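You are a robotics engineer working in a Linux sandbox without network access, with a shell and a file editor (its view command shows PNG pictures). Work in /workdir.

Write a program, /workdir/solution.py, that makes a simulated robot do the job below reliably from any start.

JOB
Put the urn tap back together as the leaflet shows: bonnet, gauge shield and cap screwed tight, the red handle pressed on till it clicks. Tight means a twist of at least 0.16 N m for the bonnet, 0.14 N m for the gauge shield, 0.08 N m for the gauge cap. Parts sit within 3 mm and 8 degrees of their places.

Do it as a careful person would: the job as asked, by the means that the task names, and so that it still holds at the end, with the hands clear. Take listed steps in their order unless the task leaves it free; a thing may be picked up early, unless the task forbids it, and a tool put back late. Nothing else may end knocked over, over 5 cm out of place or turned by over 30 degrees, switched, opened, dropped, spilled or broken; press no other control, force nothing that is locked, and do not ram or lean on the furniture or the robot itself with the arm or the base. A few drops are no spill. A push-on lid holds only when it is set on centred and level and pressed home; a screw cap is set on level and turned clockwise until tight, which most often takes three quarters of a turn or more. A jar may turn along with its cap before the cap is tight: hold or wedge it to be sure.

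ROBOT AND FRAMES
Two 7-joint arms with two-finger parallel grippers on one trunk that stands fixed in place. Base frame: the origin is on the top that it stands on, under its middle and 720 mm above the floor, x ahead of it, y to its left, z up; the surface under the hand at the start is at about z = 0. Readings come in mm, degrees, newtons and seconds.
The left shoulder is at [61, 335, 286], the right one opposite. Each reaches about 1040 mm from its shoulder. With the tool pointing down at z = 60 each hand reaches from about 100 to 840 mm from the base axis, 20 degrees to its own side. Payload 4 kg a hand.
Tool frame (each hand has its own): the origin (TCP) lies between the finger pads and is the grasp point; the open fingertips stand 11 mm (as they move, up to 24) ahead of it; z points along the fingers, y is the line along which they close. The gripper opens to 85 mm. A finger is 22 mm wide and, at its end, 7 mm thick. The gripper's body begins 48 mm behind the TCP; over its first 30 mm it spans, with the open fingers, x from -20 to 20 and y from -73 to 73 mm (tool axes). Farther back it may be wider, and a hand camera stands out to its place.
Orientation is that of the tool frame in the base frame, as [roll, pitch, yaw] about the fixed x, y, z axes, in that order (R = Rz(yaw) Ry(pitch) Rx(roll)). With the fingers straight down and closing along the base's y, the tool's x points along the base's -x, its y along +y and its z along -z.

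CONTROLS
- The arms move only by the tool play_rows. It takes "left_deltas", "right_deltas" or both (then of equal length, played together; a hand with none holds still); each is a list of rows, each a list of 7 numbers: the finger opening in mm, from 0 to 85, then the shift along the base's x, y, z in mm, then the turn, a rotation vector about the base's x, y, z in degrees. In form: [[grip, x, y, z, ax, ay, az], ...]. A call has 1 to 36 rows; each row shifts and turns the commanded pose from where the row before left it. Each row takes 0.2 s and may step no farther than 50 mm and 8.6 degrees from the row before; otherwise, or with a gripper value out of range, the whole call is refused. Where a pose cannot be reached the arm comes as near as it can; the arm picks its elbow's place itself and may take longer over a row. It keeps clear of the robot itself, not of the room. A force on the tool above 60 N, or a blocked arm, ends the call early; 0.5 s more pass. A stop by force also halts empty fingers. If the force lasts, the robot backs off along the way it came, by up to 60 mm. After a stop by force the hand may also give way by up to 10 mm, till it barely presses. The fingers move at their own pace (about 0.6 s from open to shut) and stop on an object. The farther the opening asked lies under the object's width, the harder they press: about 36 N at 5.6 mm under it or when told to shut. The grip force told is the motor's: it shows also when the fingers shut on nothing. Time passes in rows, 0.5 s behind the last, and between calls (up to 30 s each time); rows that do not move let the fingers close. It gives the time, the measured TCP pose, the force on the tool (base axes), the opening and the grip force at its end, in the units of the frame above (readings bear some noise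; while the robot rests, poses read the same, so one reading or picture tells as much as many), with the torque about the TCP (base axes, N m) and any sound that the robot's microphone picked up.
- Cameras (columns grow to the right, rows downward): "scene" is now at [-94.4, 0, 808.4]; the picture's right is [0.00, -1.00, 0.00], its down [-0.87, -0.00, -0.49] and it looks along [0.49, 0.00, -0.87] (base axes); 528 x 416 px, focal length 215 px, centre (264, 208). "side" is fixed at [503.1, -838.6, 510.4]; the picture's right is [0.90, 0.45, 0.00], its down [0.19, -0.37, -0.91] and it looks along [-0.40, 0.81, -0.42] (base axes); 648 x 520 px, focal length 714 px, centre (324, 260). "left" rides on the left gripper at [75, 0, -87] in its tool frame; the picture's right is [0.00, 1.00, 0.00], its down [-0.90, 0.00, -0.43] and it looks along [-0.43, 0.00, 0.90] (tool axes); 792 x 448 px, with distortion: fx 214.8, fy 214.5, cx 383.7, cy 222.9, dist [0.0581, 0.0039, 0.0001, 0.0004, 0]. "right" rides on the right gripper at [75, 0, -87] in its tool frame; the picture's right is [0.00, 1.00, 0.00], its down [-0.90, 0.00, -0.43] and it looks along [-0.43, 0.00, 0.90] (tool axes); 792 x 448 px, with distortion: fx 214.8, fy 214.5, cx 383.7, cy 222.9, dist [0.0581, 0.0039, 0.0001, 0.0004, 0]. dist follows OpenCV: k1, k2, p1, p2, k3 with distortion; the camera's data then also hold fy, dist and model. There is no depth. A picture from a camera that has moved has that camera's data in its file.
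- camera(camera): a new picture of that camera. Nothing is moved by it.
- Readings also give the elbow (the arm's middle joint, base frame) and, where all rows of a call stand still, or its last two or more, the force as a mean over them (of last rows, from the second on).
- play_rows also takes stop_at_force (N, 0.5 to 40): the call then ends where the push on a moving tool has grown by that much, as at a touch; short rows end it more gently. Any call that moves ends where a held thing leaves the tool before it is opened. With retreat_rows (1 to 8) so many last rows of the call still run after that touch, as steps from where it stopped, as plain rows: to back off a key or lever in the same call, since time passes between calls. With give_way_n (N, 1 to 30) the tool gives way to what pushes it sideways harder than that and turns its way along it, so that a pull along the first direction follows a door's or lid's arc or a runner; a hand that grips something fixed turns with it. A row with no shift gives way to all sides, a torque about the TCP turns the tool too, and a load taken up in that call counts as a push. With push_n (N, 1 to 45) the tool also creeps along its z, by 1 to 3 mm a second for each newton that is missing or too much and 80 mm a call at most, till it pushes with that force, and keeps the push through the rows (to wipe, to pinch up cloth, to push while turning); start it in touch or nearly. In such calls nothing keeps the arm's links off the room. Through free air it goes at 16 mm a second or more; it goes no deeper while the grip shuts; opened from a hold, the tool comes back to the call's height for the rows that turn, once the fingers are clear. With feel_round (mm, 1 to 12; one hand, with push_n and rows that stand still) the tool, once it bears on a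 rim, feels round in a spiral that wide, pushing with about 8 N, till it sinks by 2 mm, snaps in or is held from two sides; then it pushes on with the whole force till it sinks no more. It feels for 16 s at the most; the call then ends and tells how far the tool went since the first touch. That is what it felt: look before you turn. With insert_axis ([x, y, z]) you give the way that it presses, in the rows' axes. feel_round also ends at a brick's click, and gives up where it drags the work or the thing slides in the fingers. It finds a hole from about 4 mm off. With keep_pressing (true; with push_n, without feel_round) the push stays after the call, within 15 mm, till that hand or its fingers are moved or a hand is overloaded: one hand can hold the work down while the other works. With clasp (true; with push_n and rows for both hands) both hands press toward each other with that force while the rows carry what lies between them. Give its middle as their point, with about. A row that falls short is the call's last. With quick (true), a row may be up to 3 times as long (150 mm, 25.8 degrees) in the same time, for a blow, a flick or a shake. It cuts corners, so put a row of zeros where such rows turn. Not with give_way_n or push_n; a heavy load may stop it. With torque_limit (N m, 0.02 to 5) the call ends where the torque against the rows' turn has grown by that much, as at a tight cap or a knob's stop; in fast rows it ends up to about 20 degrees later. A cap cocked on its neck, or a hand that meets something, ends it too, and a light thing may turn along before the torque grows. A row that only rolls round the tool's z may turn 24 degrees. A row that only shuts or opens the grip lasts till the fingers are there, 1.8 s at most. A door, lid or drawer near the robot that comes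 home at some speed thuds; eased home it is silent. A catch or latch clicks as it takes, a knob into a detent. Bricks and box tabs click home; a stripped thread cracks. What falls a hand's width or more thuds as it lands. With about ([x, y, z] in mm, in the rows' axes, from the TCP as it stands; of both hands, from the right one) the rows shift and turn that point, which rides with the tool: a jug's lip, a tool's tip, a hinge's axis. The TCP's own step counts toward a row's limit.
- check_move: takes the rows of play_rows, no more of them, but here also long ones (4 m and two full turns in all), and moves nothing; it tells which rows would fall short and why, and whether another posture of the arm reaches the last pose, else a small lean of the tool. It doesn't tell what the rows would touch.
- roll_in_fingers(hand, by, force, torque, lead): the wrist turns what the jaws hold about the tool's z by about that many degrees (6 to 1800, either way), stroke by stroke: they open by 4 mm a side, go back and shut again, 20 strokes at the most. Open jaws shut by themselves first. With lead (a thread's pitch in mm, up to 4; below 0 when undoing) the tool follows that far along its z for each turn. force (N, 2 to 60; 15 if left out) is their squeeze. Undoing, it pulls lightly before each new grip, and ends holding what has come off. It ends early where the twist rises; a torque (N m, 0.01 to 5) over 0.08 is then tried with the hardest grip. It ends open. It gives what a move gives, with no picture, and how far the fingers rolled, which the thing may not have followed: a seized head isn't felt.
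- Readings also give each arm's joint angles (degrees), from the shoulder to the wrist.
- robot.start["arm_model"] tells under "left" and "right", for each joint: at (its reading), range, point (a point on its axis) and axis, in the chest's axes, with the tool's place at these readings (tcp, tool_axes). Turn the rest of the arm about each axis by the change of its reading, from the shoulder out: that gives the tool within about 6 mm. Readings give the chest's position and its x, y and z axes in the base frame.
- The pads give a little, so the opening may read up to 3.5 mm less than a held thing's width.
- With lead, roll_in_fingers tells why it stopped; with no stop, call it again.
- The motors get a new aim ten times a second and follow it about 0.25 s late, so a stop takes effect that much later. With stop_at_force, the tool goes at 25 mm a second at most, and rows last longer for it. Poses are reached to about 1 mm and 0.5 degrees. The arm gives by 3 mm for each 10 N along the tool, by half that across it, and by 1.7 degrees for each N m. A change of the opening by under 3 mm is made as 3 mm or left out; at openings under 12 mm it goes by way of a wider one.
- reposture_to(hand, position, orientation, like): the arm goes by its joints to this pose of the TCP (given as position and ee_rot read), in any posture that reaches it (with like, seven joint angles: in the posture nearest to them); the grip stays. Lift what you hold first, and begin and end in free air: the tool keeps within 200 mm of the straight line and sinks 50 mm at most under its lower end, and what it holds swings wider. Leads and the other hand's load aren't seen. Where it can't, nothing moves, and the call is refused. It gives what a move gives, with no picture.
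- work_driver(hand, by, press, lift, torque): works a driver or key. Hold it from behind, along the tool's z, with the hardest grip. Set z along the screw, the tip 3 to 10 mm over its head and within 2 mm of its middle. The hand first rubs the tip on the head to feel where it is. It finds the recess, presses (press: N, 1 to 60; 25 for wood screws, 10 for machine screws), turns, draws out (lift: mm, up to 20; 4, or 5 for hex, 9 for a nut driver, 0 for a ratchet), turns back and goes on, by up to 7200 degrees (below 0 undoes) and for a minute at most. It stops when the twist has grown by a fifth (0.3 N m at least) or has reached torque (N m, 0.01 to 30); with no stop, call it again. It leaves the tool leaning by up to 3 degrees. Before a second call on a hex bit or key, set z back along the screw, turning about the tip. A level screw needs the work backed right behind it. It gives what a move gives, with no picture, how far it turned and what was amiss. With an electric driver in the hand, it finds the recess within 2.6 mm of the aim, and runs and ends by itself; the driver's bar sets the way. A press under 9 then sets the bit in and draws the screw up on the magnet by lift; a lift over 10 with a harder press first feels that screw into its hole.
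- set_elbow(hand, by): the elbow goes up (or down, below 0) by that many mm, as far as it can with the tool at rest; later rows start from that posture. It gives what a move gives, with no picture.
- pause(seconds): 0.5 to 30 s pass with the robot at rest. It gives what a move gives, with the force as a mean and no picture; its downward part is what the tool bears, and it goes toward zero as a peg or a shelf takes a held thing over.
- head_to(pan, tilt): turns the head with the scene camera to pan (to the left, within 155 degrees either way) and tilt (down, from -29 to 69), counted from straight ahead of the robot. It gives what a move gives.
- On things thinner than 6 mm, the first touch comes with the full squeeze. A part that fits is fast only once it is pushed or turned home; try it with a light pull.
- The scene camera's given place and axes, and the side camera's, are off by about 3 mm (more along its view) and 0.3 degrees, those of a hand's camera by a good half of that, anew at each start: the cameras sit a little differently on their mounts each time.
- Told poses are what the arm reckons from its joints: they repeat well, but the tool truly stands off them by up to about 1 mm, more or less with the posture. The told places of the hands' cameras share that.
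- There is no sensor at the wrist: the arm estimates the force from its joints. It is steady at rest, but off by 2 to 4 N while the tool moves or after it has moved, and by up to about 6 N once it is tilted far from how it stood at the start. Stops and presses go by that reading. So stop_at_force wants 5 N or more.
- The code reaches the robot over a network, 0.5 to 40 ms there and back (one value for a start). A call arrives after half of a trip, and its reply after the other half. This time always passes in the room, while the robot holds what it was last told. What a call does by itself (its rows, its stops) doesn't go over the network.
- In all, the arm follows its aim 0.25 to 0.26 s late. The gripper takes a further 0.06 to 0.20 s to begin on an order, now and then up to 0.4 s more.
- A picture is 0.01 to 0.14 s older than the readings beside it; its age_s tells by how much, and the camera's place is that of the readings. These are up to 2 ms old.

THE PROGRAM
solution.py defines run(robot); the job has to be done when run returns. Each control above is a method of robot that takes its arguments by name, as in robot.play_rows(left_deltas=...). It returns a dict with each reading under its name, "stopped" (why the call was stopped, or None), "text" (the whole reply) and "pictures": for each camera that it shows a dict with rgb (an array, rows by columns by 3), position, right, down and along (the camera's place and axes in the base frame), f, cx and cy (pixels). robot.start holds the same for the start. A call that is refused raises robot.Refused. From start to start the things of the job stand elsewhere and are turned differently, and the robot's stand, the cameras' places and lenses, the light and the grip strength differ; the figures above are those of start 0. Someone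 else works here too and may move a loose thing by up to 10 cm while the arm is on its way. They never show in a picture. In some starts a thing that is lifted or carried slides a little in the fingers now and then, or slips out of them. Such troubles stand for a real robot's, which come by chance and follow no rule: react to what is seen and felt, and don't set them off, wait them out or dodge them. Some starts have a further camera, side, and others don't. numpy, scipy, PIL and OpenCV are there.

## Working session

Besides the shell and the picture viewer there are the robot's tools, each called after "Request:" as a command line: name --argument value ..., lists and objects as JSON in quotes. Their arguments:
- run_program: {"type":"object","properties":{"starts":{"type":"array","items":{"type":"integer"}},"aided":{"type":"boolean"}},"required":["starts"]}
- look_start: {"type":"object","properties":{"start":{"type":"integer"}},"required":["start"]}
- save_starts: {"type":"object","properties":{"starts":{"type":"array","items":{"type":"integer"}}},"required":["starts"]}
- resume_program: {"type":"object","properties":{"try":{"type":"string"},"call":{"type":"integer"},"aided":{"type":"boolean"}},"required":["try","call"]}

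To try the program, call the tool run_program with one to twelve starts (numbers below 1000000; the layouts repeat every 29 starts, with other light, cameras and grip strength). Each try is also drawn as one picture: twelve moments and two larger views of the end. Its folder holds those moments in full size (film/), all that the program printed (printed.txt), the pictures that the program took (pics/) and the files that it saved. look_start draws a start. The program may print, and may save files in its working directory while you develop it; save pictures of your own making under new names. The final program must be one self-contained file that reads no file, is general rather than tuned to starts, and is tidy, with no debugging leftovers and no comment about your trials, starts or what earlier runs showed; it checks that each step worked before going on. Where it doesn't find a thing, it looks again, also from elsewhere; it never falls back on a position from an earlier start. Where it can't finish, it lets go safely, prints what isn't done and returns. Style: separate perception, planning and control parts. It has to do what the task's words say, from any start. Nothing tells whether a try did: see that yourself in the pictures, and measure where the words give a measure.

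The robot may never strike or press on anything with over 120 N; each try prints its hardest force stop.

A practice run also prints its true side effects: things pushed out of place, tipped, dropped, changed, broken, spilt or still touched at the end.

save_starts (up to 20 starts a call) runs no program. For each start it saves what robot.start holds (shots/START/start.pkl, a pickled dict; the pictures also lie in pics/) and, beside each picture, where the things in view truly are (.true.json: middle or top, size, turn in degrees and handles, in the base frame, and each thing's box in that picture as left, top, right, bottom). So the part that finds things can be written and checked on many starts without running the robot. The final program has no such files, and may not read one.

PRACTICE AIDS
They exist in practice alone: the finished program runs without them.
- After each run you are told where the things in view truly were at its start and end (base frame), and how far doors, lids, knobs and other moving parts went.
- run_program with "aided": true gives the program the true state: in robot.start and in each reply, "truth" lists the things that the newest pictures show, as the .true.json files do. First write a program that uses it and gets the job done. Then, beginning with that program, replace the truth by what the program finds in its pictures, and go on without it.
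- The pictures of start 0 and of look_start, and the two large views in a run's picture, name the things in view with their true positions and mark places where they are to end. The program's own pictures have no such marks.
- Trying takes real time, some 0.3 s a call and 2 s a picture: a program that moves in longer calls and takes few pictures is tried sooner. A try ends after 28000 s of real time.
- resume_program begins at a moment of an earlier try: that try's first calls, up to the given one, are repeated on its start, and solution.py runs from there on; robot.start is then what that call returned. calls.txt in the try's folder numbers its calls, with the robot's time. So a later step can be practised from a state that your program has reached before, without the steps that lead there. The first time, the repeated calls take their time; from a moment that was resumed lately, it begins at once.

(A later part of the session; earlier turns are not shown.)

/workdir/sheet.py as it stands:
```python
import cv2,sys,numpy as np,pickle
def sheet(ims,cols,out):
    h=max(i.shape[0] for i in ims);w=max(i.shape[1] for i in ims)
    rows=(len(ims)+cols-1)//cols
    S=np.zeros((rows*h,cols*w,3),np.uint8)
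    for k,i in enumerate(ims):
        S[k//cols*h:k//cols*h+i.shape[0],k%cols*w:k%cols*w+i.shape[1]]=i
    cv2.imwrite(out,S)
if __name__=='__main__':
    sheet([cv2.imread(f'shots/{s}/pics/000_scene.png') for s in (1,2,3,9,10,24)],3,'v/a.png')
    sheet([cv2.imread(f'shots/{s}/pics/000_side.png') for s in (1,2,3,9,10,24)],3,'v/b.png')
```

View /workdir/v/a.png

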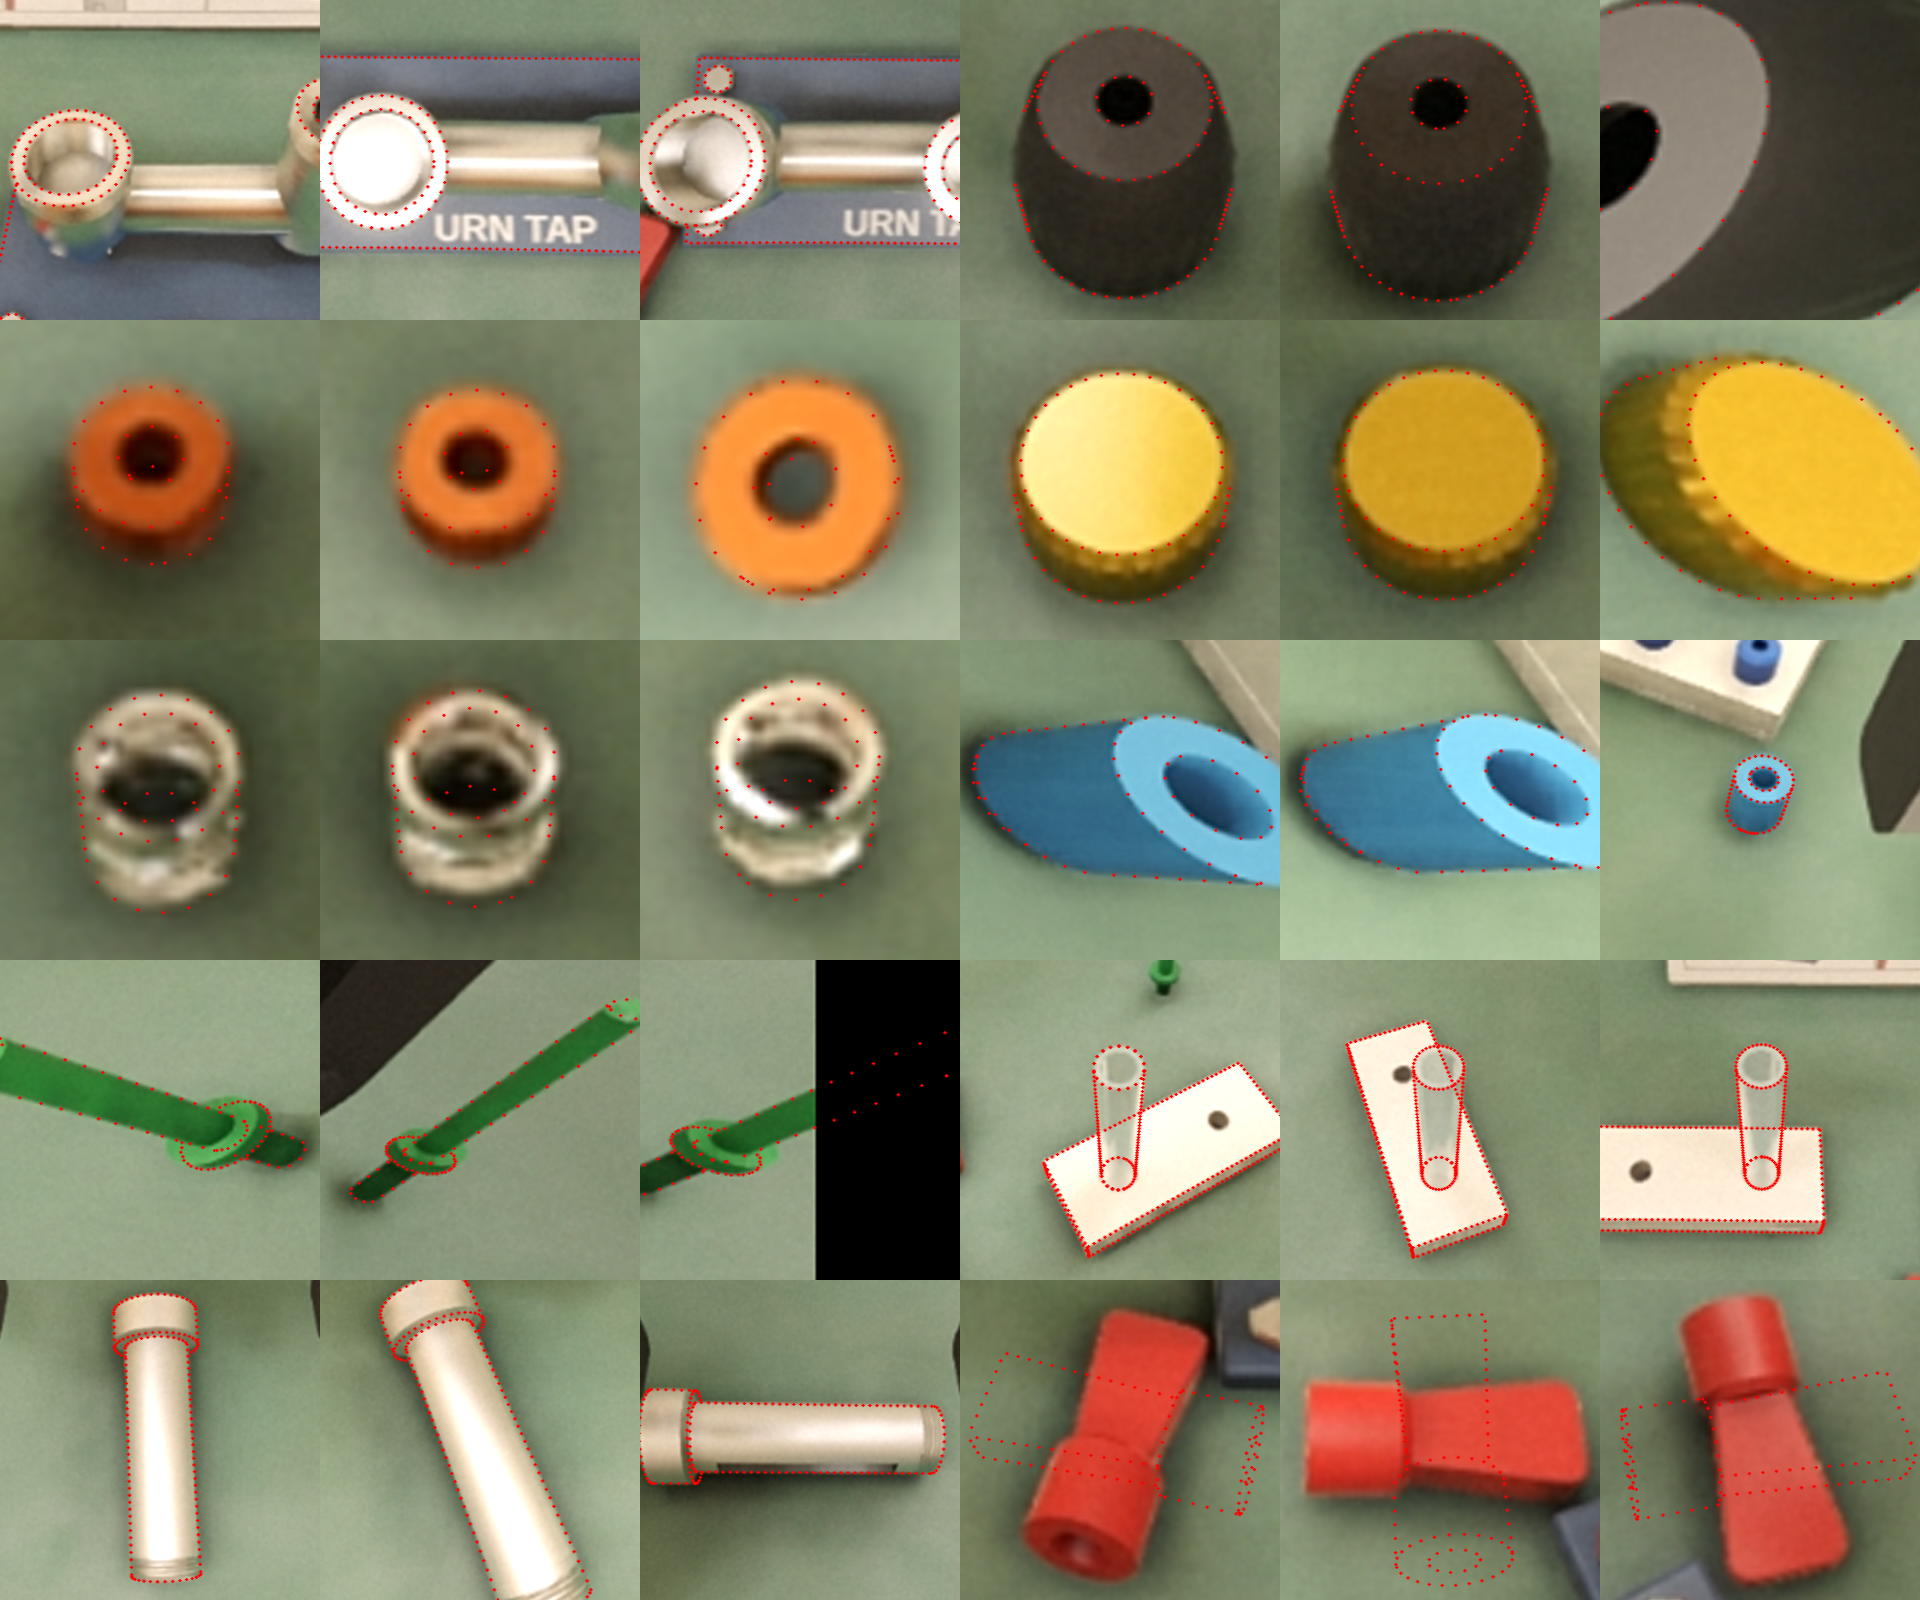

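```bash
cd /workdir && ls && ls src runs && cat src/a_geometry.py src/b_shapes.py
```

```text
dev.py
e1.py
e2.py
explib.py
gripcal.pkl
k.py
mk.sh
pics
runs
sheet.py
shots
solution.py
src
start0
t1.py
t2.py
t3.py
t4.py
t5.py
t6.py
t7.py
tab.py
tapfit.pkl
v
runs:
003_start0
004_start0
005_start0
006_start0

src:
a_geometry.py
b_shapes.py
cam.py
kin.py
"""Reassemble the urn tap with a two-armed robot, in the order of its leaflet.

Lengths are in mm, angles in degrees, places in the robot's base frame unless said otherwise.
Sections: geometry and models, perception, planning, control, the job.
"""
from dataclasses import dataclass, field

import cv2
import numpy as np
from scipy import ndimage
from scipy.spatial.transform import Rotation

# ======================================================================================
# Geometry
# ======================================================================================

HANDS = ("left", "right")
X, Y, Z = np.eye(3)


def unit(v):
    v = np.asarray(v, float)
    return v / np.maximum(np.linalg.norm(v, axis=-1, keepdims=True), 1e-12)


def turn(axis, degrees):
    """Rotation matrix about an axis."""
    return Rotation.from_rotvec(unit(axis) * np.radians(degrees)).as_matrix()


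def heading(degrees):
    """Level unit vector."""
    return np.array([np.cos(np.radians(degrees)), np.sin(np.radians(degrees)), 0.0])


def bearing(v):
    return np.degrees(np.arctan2(v[1], v[0]))


def wrap(degrees, period=360.0):
    return (degrees + period / 2) % period - period / 2


def angle_between(a, b):
    return np.degrees(np.arccos(np.clip(unit(a) @ unit(b), -1, 1)))


def swing(a, b):
    """The shortest rotation that takes direction a to direction b."""
    axis = np.cross(a, b)
    if np.linalg.norm(axis) < 1e-9:
        axis = np.cross(a, X if abs(a[0]) < 0.9 else Y)
    return turn(axis, angle_between(a, b))


@dataclass(frozen=True)
class Pose:
    """A frame: origin p, and axes as the columns of R."""
    p: np.ndarray
    R: np.ndarray = field(default_factory=lambda: np.eye(3))

    def __matmul__(self, other):
        return Pose(self.p + self.R @ other.p, self.R @ other.R)

    def inverse(self):
        return Pose(-self.R.T @ self.p, self.R.T)

    def apply(self, points):
        return np.asarray(points, float) @ self.R.T + self.p

    def local(self, points):
        return (np.asarray(points, float) - self.p) @ self.R

    def shifted(self, by):
        return Pose(self.p + by, self.R)

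    def turned(self, R, about=None):
        about = self.p if about is None else about
        return Pose(about + R @ (self.p - about), R @ self.R)

    def toward(self, other, share):
        """The pose that far along the straight way to another."""
        spin = Rotation.from_matrix(other.R @ self.R.T).as_rotvec()
        return Pose(self.p + share * (other.p - self.p), Rotation.from_rotvec(share * spin).as_matrix() @ self.R)

    def gap(self, other):
        """Distance and angle to another pose."""
        return np.linalg.norm(other.p - self.p), np.degrees(Rotation.from_matrix(other.R @ self.R.T).magnitude())

    @property
    def axis(self):
        return self.R[:, 2]


def tool_down(yaw):
    """Tool axes with the fingers straight down and the hand's camera on the side that yaw names."""
    return np.column_stack([heading(yaw), heading(yaw - 90), -Z])


# ======================================================================================
# Shapes
# ======================================================================================


def line_samples(a, b, spacing):
    """Points along a straight edge, with their tangents."""
    a, b = np.asarray(a, float), np.asarray(b, float)
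    n = max(int(np.linalg.norm(b - a) / spacing), 1)
    return a + (np.arange(n)[:, None] + 0.5) / n * (b - a), np.tile(unit(b - a), (n, 1))


def ring_samples(radius, height, spacing):
    """Points round a circle about z, with their tangents."""
    a = np.linspace(0, 2 * np.pi, max(int(2 * np.pi * radius / spacing), 12), endpoint=False)
    return (np.column_stack([radius * np.cos(a), radius * np.sin(a), np.full(len(a), height)]),
            np.column_stack([-np.sin(a), np.cos(a), 0 * a]))


def joined(samples):
    return tuple(np.concatenate(column) for column in zip(*samples))


class Lathe:
    """A body turned about z. Outline and bore are lists of (height, radius), from below."""

    def __init__(self, outline, bore=(), rings=None, sides=True):
        self.outline = np.array(outline, float)
        self.bore = np.array(bore, float).reshape(-1, 2)
        ends = self.outline[[0, -1], 0]
        self.rings = rings or list(outline) + [(h, r) for h, r in bore if h in ends]
        self.sides = sides

    def radius(self, height):
        return np.interp(height, *self.outline.T, left=-1, right=-1)

    def inside(self, points):
        r, h = np.hypot(points[..., 0], points[..., 1]), points[..., 2]
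        solid = r < self.radius(h)
        return solid & (r > np.interp(h, *self.bore.T, left=-1, right=-1)) if len(self.bore) else solid

    def edges(self, eye, spacing):
        """The sharp rings, and the lines where the side turns away from an eye."""
        samples = [ring_samples(r, h, spacing) for h, r in self.rings]
        for (h0, r0), (h1, r1) in zip(self.outline, self.outline[1:]):
            if self.sides and h1 - h0 > spacing:
                cosine = (r0 + (r1 - r0) / (h1 - h0) * (eye[2] - h0)) / max(np.hypot(*eye[:2]), 1e-6)
                for side in (-1, 1) if abs(cosine) < 1 else ():
                    out = heading(bearing(eye) + side * np.degrees(np.arccos(cosine)))
                    samples.append(line_samples(r0 * out + h0 * Z, r1 * out + h1 * Z, spacing))
        return joined(samples)

    def hulls(self):
        """Convex pieces, each as its corner points."""
        around = np.array([heading(a) for a in range(0, 360, 20)])
        return [np.vstack([r0 * around + h0 * Z, r1 * around + h1 * Z])
                for (h0, r0), (h1, r1) in zip(self.outline, self.outline[1:]) if h1 > h0]


class Block:
    """A box from corner low to corner high; its width along x may flare toward the top."""

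    def __init__(self, low, high, flare=0.0):
        self.low, self.high, self.flare = np.array(low, float), np.array(high, float), flare
        self.corners = np.array([[x + side * flare * top, y, z] for side, x in ((-1, low[0]), (1, high[0]))
                                 for y in (low[1], high[1]) for top, z in enumerate((low[2], high[2]))], float)

    def inside(self, points):
        more = self.flare * (points[..., 2:] - self.low[2]) / (self.high[2] - self.low[2]) * X
        return ((points > self.low - more) & (points < self.high + more)).all(-1)

    def edges(self, eye, spacing):
        return joined(line_samples(self.corners[i], self.corners[i | bit], spacing)
                      for i in range(8) for bit in (1, 2, 4) if not i & bit)

    def hulls(self):
        return [self.corners]


class Shape:
    """A thing made of pieces, each with its pose. Plain pieces hide edges but show none."""

    def __init__(self, *pieces, plain=(), spacing=1.2):
        def placed(group):
            return [piece if isinstance(piece, tuple) else (piece, Pose(np.zeros(3))) for piece in group]
        self.drawn, self.spacing = placed(pieces), spacing
        self.pieces = self.drawn + placed(plain)
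        self.hulls = [pose.apply(hull) for piece, pose in self.pieces for hull in piece.hulls()]
        self.corners = np.vstack(self.hulls)

    def inside(self, points):
        return np.any([piece.inside(pose.local(points)) for piece, pose in self.pieces], axis=0)

    def hides(self, points, eye):
        """Whether the thing stands between points and an eye."""
        steps = np.concatenate([np.arange(0.7, 12, 1.2), np.arange(12, 130, 2.5)])
        return self.inside(points[:, None] + unit(eye - points)[:, None] * steps[:, None]).any(1)

    def edges(self, eye):
        """Points and tangents of the edges that an eye sees."""
        samples = []
        for piece, pose in self.drawn:
            points, tangents = piece.edges(pose.local(eye), self.spacing)
            samples.append((pose.apply(points), tangents @ pose.R.T))
        points, tangents = joined(samples)
        seen = ~self.hides(points, eye)
        return points[seen], tangents[seen]
```

```bash
cd /workdir && cat src/kin.py src/cam.py && cat mk.sh dev.py explib.py
```

```text
class ArmModel:
    """Kinematics of one seven-joint arm, for many postures at a time."""

    def __init__(self, description, chest):
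        self.reference = np.array(description["at"], float)
        self.low, self.high = np.array(description["range"], float).T
        self.points = chest.apply(description["point"])
        self.axes = unit(np.array(description["axis"], float) @ chest.R.T)
        self.tool = chest @ Pose(np.array(description["tcp"], float),
                                 Rotation.from_matrix(np.array(description["tool_axes"]).T).as_matrix())
        points, axes, _, _ = (a[0] for a in self.forward(np.zeros((1, 7))))
        self.foot = points[0] * [1, 1, 0]
        self.shoulder = np.array([*points[0, :2], points[1, 2]])
        self.upper, self.fore = points[3, 2] - points[1, 2], points[5, 2] - points[3, 2]
        self.stretched = self.forward(np.zeros((1, 7)))[3][0]
        self.hand = self.forward(np.zeros((1, 7)))[2][0, 2] - points[5, 2]
        self.signs = np.sign(axes[:, 1] + axes[:, 2])

    def forward(self, q):
        """Joint places, joint axes, tool places and tool axes of postures q (n by 7)."""
        q = np.radians(np.atleast_2d(q) - self.reference)
        R, p = np.broadcast_to(np.eye(3), (len(q), 3, 3)), np.zeros((len(q), 3))
        points, axes = [], []
        for j in range(7):
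            points.append(R @ self.points[j] + p)
            axes.append(R @ self.axes[j])
            K = np.cross(np.eye(3), self.axes[j])
            R = R @ (np.eye(3) + np.sin(q[:, j, None, None]) * K + (1 - np.cos(q[:, j, None, None])) * (K @ K))
            p = points[-1] - R @ self.points[j]
        return np.stack(points, 1), np.stack(axes, 1), R @ self.tool.p + p, R @ self.tool.R

    def pose(self, q):
        _, _, p, R = self.forward(q)
        return Pose(p[0], R[0])

    def follow(self, q, p, R, rounds=4):
        """Postures near q that put the tool at places p with axes R, and whether they do."""
        q, lever = np.array(np.atleast_2d(q), float), 200.0
        for n in range(rounds + 1):
            points, axes, at, has = self.forward(q)
            spin = Rotation.from_matrix(R @ has.transpose(0, 2, 1)).as_rotvec()
            error = np.hstack([p - at, lever * spin])
            if n == rounds:
                return q, np.linalg.norm(error, axis=1) < 1.5
            J = np.concatenate([np.cross(axes, at[:, None] - points), lever * axes], 2)
            weights = np.linalg.solve(J.transpose(0, 2, 1) @ J + 25.0 * np.eye(6), error[..., None])
            q += np.degrees((J @ weights)[..., 0])

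    def solve(self, p, R, swivel):
        """Postures for tool places p and axes R, with the elbow swung from its highest place by swivel."""
        wrist = p - self.hand * R[:, :, 2] - self.shoulder
        span = np.linalg.norm(wrist, axis=1, keepdims=True)
        ahead = unit(wrist)
        side = unit(np.cross(Z, ahead))
        swivel = np.radians(swivel)[:, None]
        outward = np.cross(ahead, side) * np.cos(swivel) + side * np.sin(swivel)
        along = np.clip((self.upper ** 2 - self.fore ** 2 + span ** 2) / (2 * span), -self.upper, self.upper)
        upper = unit(ahead * along + outward * np.sqrt(np.maximum(self.upper ** 2 - along ** 2, 1.0)))
        fore = unit(wrist - upper * self.upper)
        q, frame = np.zeros((len(p), 7)), np.broadcast_to(np.eye(3), R.shape)
        for j, link in ((0, upper), (2, fore), (4, R[:, :, 2])):
            v = np.einsum("nji,nj->ni", frame, link)
            q[:, j], q[:, j + 1] = np.arctan2(v[:, 1], v[:, 0]), np.arccos(np.clip(v[:, 2], -1, 1))
            frame = frame @ Rotation.from_euler("ZY", q[:, j:j + 2]).as_matrix()
        rest = frame.transpose(0, 2, 1) @ R @ self.stretched.T
        q[:, 6] = np.arctan2(rest[:, 1, 0], rest[:, 0, 0])
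        q, reached = self.follow(np.degrees(q) * self.signs, p, R)
        return wrap(q), reached

    def slack(self, q):
        """Degrees to the nearest joint limit."""
        return np.minimum(q - self.low, self.high - q).min(-1)


class View:
    """A picture with the pinhole camera that took it."""

    def __init__(self, picture, pose=None):
        self.rgb = np.asarray(picture["rgb"], np.uint8)
        self.pose = pose or self.told_pose(picture)
        self.focal = np.array([picture["f"], picture.get("fy", picture["f"])], float)
        self.centre = np.array([picture["cx"], picture["cy"]], float) - 0.5
        self.dist = np.array(picture.get("dist", np.zeros(5)), float)
        self.slopes = None

    @staticmethod
    def told_pose(picture):
        axes = np.column_stack([picture["right"], picture["down"], picture["along"]])
        return Pose(np.array(picture["position"], float), Rotation.from_matrix(axes).as_matrix())

    def project(self, points):
        """Pixels of points; those behind the camera or far off its axis land outside the picture."""
        c = self.pose.local(points)
        x, y = np.moveaxis(np.clip(c[..., :2] / np.maximum(c[..., 2:], 1e-3), -4, 4), -1, 0)
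        k1, k2, p1, p2, k3 = self.dist
        r2 = x * x + y * y
        grow = 1 + r2 * (k1 + r2 * (k2 + r2 * k3))
        bent = np.stack([x * grow + 2 * p1 * x * y + p2 * (r2 + 2 * x * x),
                         y * grow + 2 * p2 * x * y + p1 * (r2 + 2 * y * y)], -1)
        return np.where(c[..., 2:] > 1, bent * self.focal + self.centre, -1e3)

    def rays(self, pixels):
        matrix = np.array([[self.focal[0], 0, self.centre[0]], [0, self.focal[1], self.centre[1]], [0, 0, 1]])
        flat = cv2.undistortPointsIter(np.asarray(pixels, float).reshape(-1, 1, 2), matrix, self.dist, None, None,
                                       (cv2.TERM_CRITERIA_COUNT, 30, 0))[:, 0]
        return unit(np.column_stack([flat, np.ones(len(flat))]) @ self.pose.R.T)

    def on_level(self, pixels, z):
        """Where the rays of pixels meet the level z."""
        rays = self.rays(pixels)
        return self.pose.p + rays * (z - self.pose.p[2]) / np.minimum(rays[:, 2:], -1e-3)

    def sees(self, pixels, border=3):
        return ((pixels > border) & (pixels < np.array(self.rgb.shape[1::-1]) - 1 - border)).all(-1)

    def normals(self, points, tangents):
        """Pixels of edge points, and the edges' normals in the picture."""
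        pixels = self.project(points)
        along = unit(self.project(points + 0.2 * tangents) - pixels)
        return pixels, along[:, ::-1] * [1, -1]

    def steepness(self, pixels, normals):
        """How fast the colour changes across edges at pixels (any shape that ends in points by 2)."""
        if self.slopes is None:
            smooth = cv2.GaussianBlur(self.rgb.astype(np.float32), (0, 0), 0.6)
            self.slopes = [cv2.Scharr(smooth, cv2.CV_32F, *order) / 32 for order in ((1, 0), (0, 1))]
        grid = pixels.reshape(-1, len(normals), 2).astype(np.float32)
        dx, dy = (cv2.remap(slope, grid, None, cv2.INTER_CUBIC) for slope in self.slopes)
        across = np.linalg.norm(dx * normals[:, :1] + dy * normals[:, 1:], axis=-1)
        along = np.linalg.norm(dx * normals[:, 1:] - dy * normals[:, :1], axis=-1)
        return np.maximum(across - 0.5 * along, 0).reshape(pixels.shape[:-1])

    def nearest_edges(self, pixels, normals, reach):
        """How far along its normal the picture's edge lies from each pixel, and how clear it is (0 to 1)."""
        steps = np.arange(-reach - 0.25, reach + 0.3, 0.25)
        steep = self.steepness(pixels + steps[:, None, None] * normals, normals)
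        before, here, after = steep[:-2], steep[1:-1], steep[2:]
        peaks = np.where((here >= before) & (here > after), here, 0)
        best = (np.sqrt(peaks) * np.exp(-0.5 * (steps[1:-1, None] / reach) ** 2)).argmax(0), np.arange(len(pixels))
        bend = np.maximum(2 * here[best] - before[best] - after[best], 1e-6)
        offsets = steps[1:-1][best[0]] + 0.125 * np.clip((after[best] - before[best]) / bend, -1, 1)
        return offsets, np.clip((peaks[best] - 3) / 12, 0, 1)

cat src/a_geometry.py src/b_shapes.py src/kin.py src/cam.py dev.py > k.py
import pickle,glob,json,sys,time
from sheet import sheet
np.set_printoptions(precision=2,suppress=True,linewidth=200)
def tri(obs):
    A=np.zeros((3,3));b=np.zeros(3)
    for v,px in obs:
        d=v.rays([px])[0];M=np.eye(3)-np.outer(d,d);A+=M;b+=M@v.pose.p
    p=np.linalg.solve(A,b)
    return p,[np.linalg.norm(v.project(p)-px).round(1) for v,px in obs]
def loadpic(f):
    d=json.load(open(f[:-4]+'.json')); d['rgb']=cv2.imread(f)[:,:,::-1].copy(); return d
def toolpose(r,h): return Pose(np.array(r[h+'_position'],float), Rotation.from_euler('xyz',r[h+'_ee_rot'],degrees=True).as_matrix())
def zoom(v,centre,half=50,k=5,pts=(),gain=1.0,cols=((0,0,255),(255,0,0),(0,255,255),(255,0,255))):
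    c=np.round(v.project(np.array(centre,float)) if len(centre)==3 else centre).astype(int)
    hx,hy=(half,half) if np.isscalar(half) else half
    M=np.array([[k,0,(hx-c[0])*k],[0,k,(hy-c[1])*k]],float)
    im=cv2.warpAffine(cv2.convertScaleAbs(v.rgb[:,:,::-1],alpha=gain),M,(int(2*hx*k),int(2*hy*k)),flags=cv2.INTER_CUBIC)
    for P,col in zip(pts,cols):
        P=np.asarray(P,float)
        if len(P)==0: continue
        for u in (v.project(P) if P.shape[-1]==3 else P).reshape(-1,2):
            u=M@[*u,1]
            if abs(u).max()<5000: cv2.circle(im,(int(u[0]*8),int(u[1]*8)),8,col,-1,cv2.LINE_AA,3)
    return im
def circ(c,r,n=60,R=np.eye(3)):
    a=np.linspace(0,2*np.pi,n,endpoint=False); return np.array(c)+r*np.stack([np.cos(a),np.sin(a),0*a],1)@R.T
def seg(a,b,n=20): return np.linspace(np.array(a,float),np.array(b,float),n)
def boxpts(lo,hi,n=15):
    c=np.array([[x,y,z] for x in (lo[0],hi[0]) for y in (lo[1],hi[1]) for z in (lo[2],hi[2])],float)
    return np.vstack([seg(c[i],c[j],n) for i in range(8) for j in range(i) if bin(i^j).count('1')==1])
from scipy.optimize import least_squares
MOUNT={'left':Pose(np.array([74.5,0.2,-86.7]),Rotation.from_matrix(np.array([[0,1,0],[-.903,0,-.43],[-.43,0,.903]]).T).as_matrix())}
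def delta(v): return Pose(np.array(v[:3],float),Rotation.from_rotvec(np.radians(v[3:6])).as_matrix())
def paramfit(build,x0,views,prior=None,reaches=(5,3,2,1.5,1.5,1.2),verbose=True):
    """build(x,k,eye=None)->(shape,pose,campose); numeric fit with fixed sample topology per round"""
    x=np.array(x0,float)
    def raw(x,k):
        sh,pose,cp=build(x,k); eye=pose.local(cp.p)
        S=[]
        for piece,pp in sh.drawn:
            S.append(rawedges(piece,pp.local(eye),pp))
        p,t=joined(S); return sh,pose,cp,eye,p,t
    for reach in reaches:
        data=[]
        for k,v in enumerate(views):
            sh,pose,cp,eye,p,t=raw(x,k); v.pose=cp
            keep=~sh.hides(p,eye)&v.sees(v.project(pose.apply(p)))
            u,n=v.normals(pose.apply(p[keep]),t[keep]@pose.R.T)
            o,w=v.nearest_edges(u,n,reach); data.append((keep,u+o[:,None]*n,n,np.sqrt(w/(1+(o/max(reach/3,0.35))**2))))
        def res(y):
            R=[]
            for k,v in enumerate(views):
                sh,pose,cp,eye,p,t=raw(y,k); v.pose=cp; keep,u,n,w=data[k]
                R.append(w*((v.project(pose.apply(p[keep]))-u)*n).sum(1))
            if prior is not None: R.append((y-x0)/np.array(prior)*0.8)
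            return np.concatenate(R)
        r=least_squares(res,x,max_nfev=3,method='trf',x_scale='jac'); x=r.x
        res(x)
    if verbose: print('median res',np.median(abs(r.fun)))
    return x,data
def rawedges(piece,eye,pp):
    def ls(a,b,n): 
        return a+(np.arange(n)[:,None]+.5)/n*(b-a),np.tile(unit(b-a),(n,1))
    if isinstance(piece,Block):
        S=[ls(piece.corners[i],piece.corners[i|b],24) for i in range(8) for b in (1,2,4) if not i&b]
    else:
        a=np.linspace(0,2*np.pi,48,endpoint=False)
        S=[(np.column_stack([r*np.cos(a),r*np.sin(a),h+0*a]),np.column_stack([-np.sin(a),np.cos(a),0*a])) for h,r in piece.rings]
        for (h0,r0),(h1,r1) in zip(piece.outline,piece.outline[1:]):
            if piece.sides and h1-h0>0.01:
                c=(r0+(r1-r0)/(h1-h0)*(eye[2]-h0))/max(np.hypot(*eye[:2]),1e-6)
                for s in (-1,1):
                    out=heading(bearing(eye)+s*np.degrees(np.arccos(np.clip(c,-1,1))))
                    k=1 if abs(c)<1 else 0.5
                    S.append(ls(k*r0*out+h0*Z,k*r1*out+h1*Z,12))
    p,t=joined(S); return pp.apply(p),t@pp.R.T
def at(x=0,y=0,z=0,R=np.eye(3)): return Pose(np.array([x,y,z],float),R)
import pickle,time
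np.set_printoptions(precision=1,suppress=True,linewidth=220)
def euler(R): return Rotation.from_matrix(R).as_euler('xyz',degrees=True).tolist()
class Ex:
    def __init__(s,robot):
        s.r=robot; s.last=robot.start; s.log=[]
        d=robot.start
        s.g={h:(85 if d[h+'_width']>84 else d[h+'_width']) for h in HANDS}
        chest=Pose(np.array(d['chest position']),np.array(d['chest axes']).T)
        am=d['arm_model'] if 'arm_model' in d else None
        s.m={h:ArmModel(am[h],chest) for h in HANDS} if am else None
    def pose(s,h): return Pose(np.array(s.last[h+'_position'],float), Rotation.from_euler('xyz',s.last[h+'_ee_rot'],degrees=True).as_matrix())
    def rows(s,h,P,g=None,step=45,ang=8):
        P0=s.pose(h)
        if g is not None: s.g[h]=g
        dp=P.p-P0.p; dr=np.degrees(Rotation.from_matrix(P.R@P0.R.T).as_rotvec())
        n=int(max(1,np.ceil(np.linalg.norm(dp)/step),np.ceil(np.linalg.norm(dr)/ang)))
        return [[float(v) for v in (s.g[h],*(dp/n),*(dr/n))] for _ in range(n)]
    def play(s,h,rows,**k):
        rows=[[float(v) for v in r] for r in rows]
        for i in range(0,len(rows),36):
            s.last=s.r.play_rows(**{h+'_deltas':rows[i:i+36]},**k)
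        return s.last
    def go(s,h,P,g=None,step=45,ang=8,**k):
        r=s.play(h,s.rows(h,P,g,step,ang),**k)
        s.say(h,'go %s'%P.p)
        return r
    def grip(s,h,g):
        s.g[h]=g; s.play(h,[[g,0,0,0,0,0,0]]); s.say(h,'grip %s'%g)
    def ik(s,h,P,sw=None):
        sw=np.arange(-80,81,10.) if sw is None else np.array([sw],float)
        q,ok=s.m[h].solve(np.tile(P.p,(len(sw),1)),np.tile(P.R,(len(sw),1,1)),sw)
        c=np.minimum(s.m[h].slack(q),20)-0.05*abs(sw)-100*~ok
        return q[c.argmax()]
    def rep(s,h,P,sw=None):
        q=s.ik(h,P,sw)
        try:
            s.last=s.r.reposture_to(hand=h,position=P.p.tolist(),orientation=euler(P.R),like=q.tolist())
            s.say(h,'rep %s %s'%(P.p,q)); return True
        except s.r.Refused as e: print('REFUSED',P.p,q,e); return False
    def home(s,h): return s.rep(h,Pose(np.array([330,330*(1 if h=='left' else -1)*0.8,380.]),tool_down(180+(-30 if h=='left' else 30))))
    def check(s,h,P,m=''):
        print('check',m,P.p,s.r.check_move(**{h+'_deltas':s.rows(h,P,step=4000,ang=360)})['text'])
    def say(s,h,m=''):
        r=s.last
        extra={k:v for k,v in r.items() if not k.startswith(('left_','right_','chest','head','left j','right j')) and k not in('text','t','stopped','truth','pictures')}
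        print(m,'| t',r['t'],r[h+'_position'],r[h+'_ee_rot'],'F',r[h+'_wrist_force'],'M',r[h+'_moment'],'w',r[h+'_width'],r[h+'_grasp_force'],'q',np.round(r[h+'_joint angles']).astype(int).tolist(),r['stopped'] or '',extra or '')
    def pic(s,c,name=''):
        r=s.r.camera(camera=c); p=r['pictures'][c]
        s.log.append(dict(name=name,cam=c,pic=p,read={k:v for k,v in s.last.items() if k!='pictures'},truth=r.get('truth')))
        pickle.dump(s.log,open('log.pkl','wb'))
        return p
```

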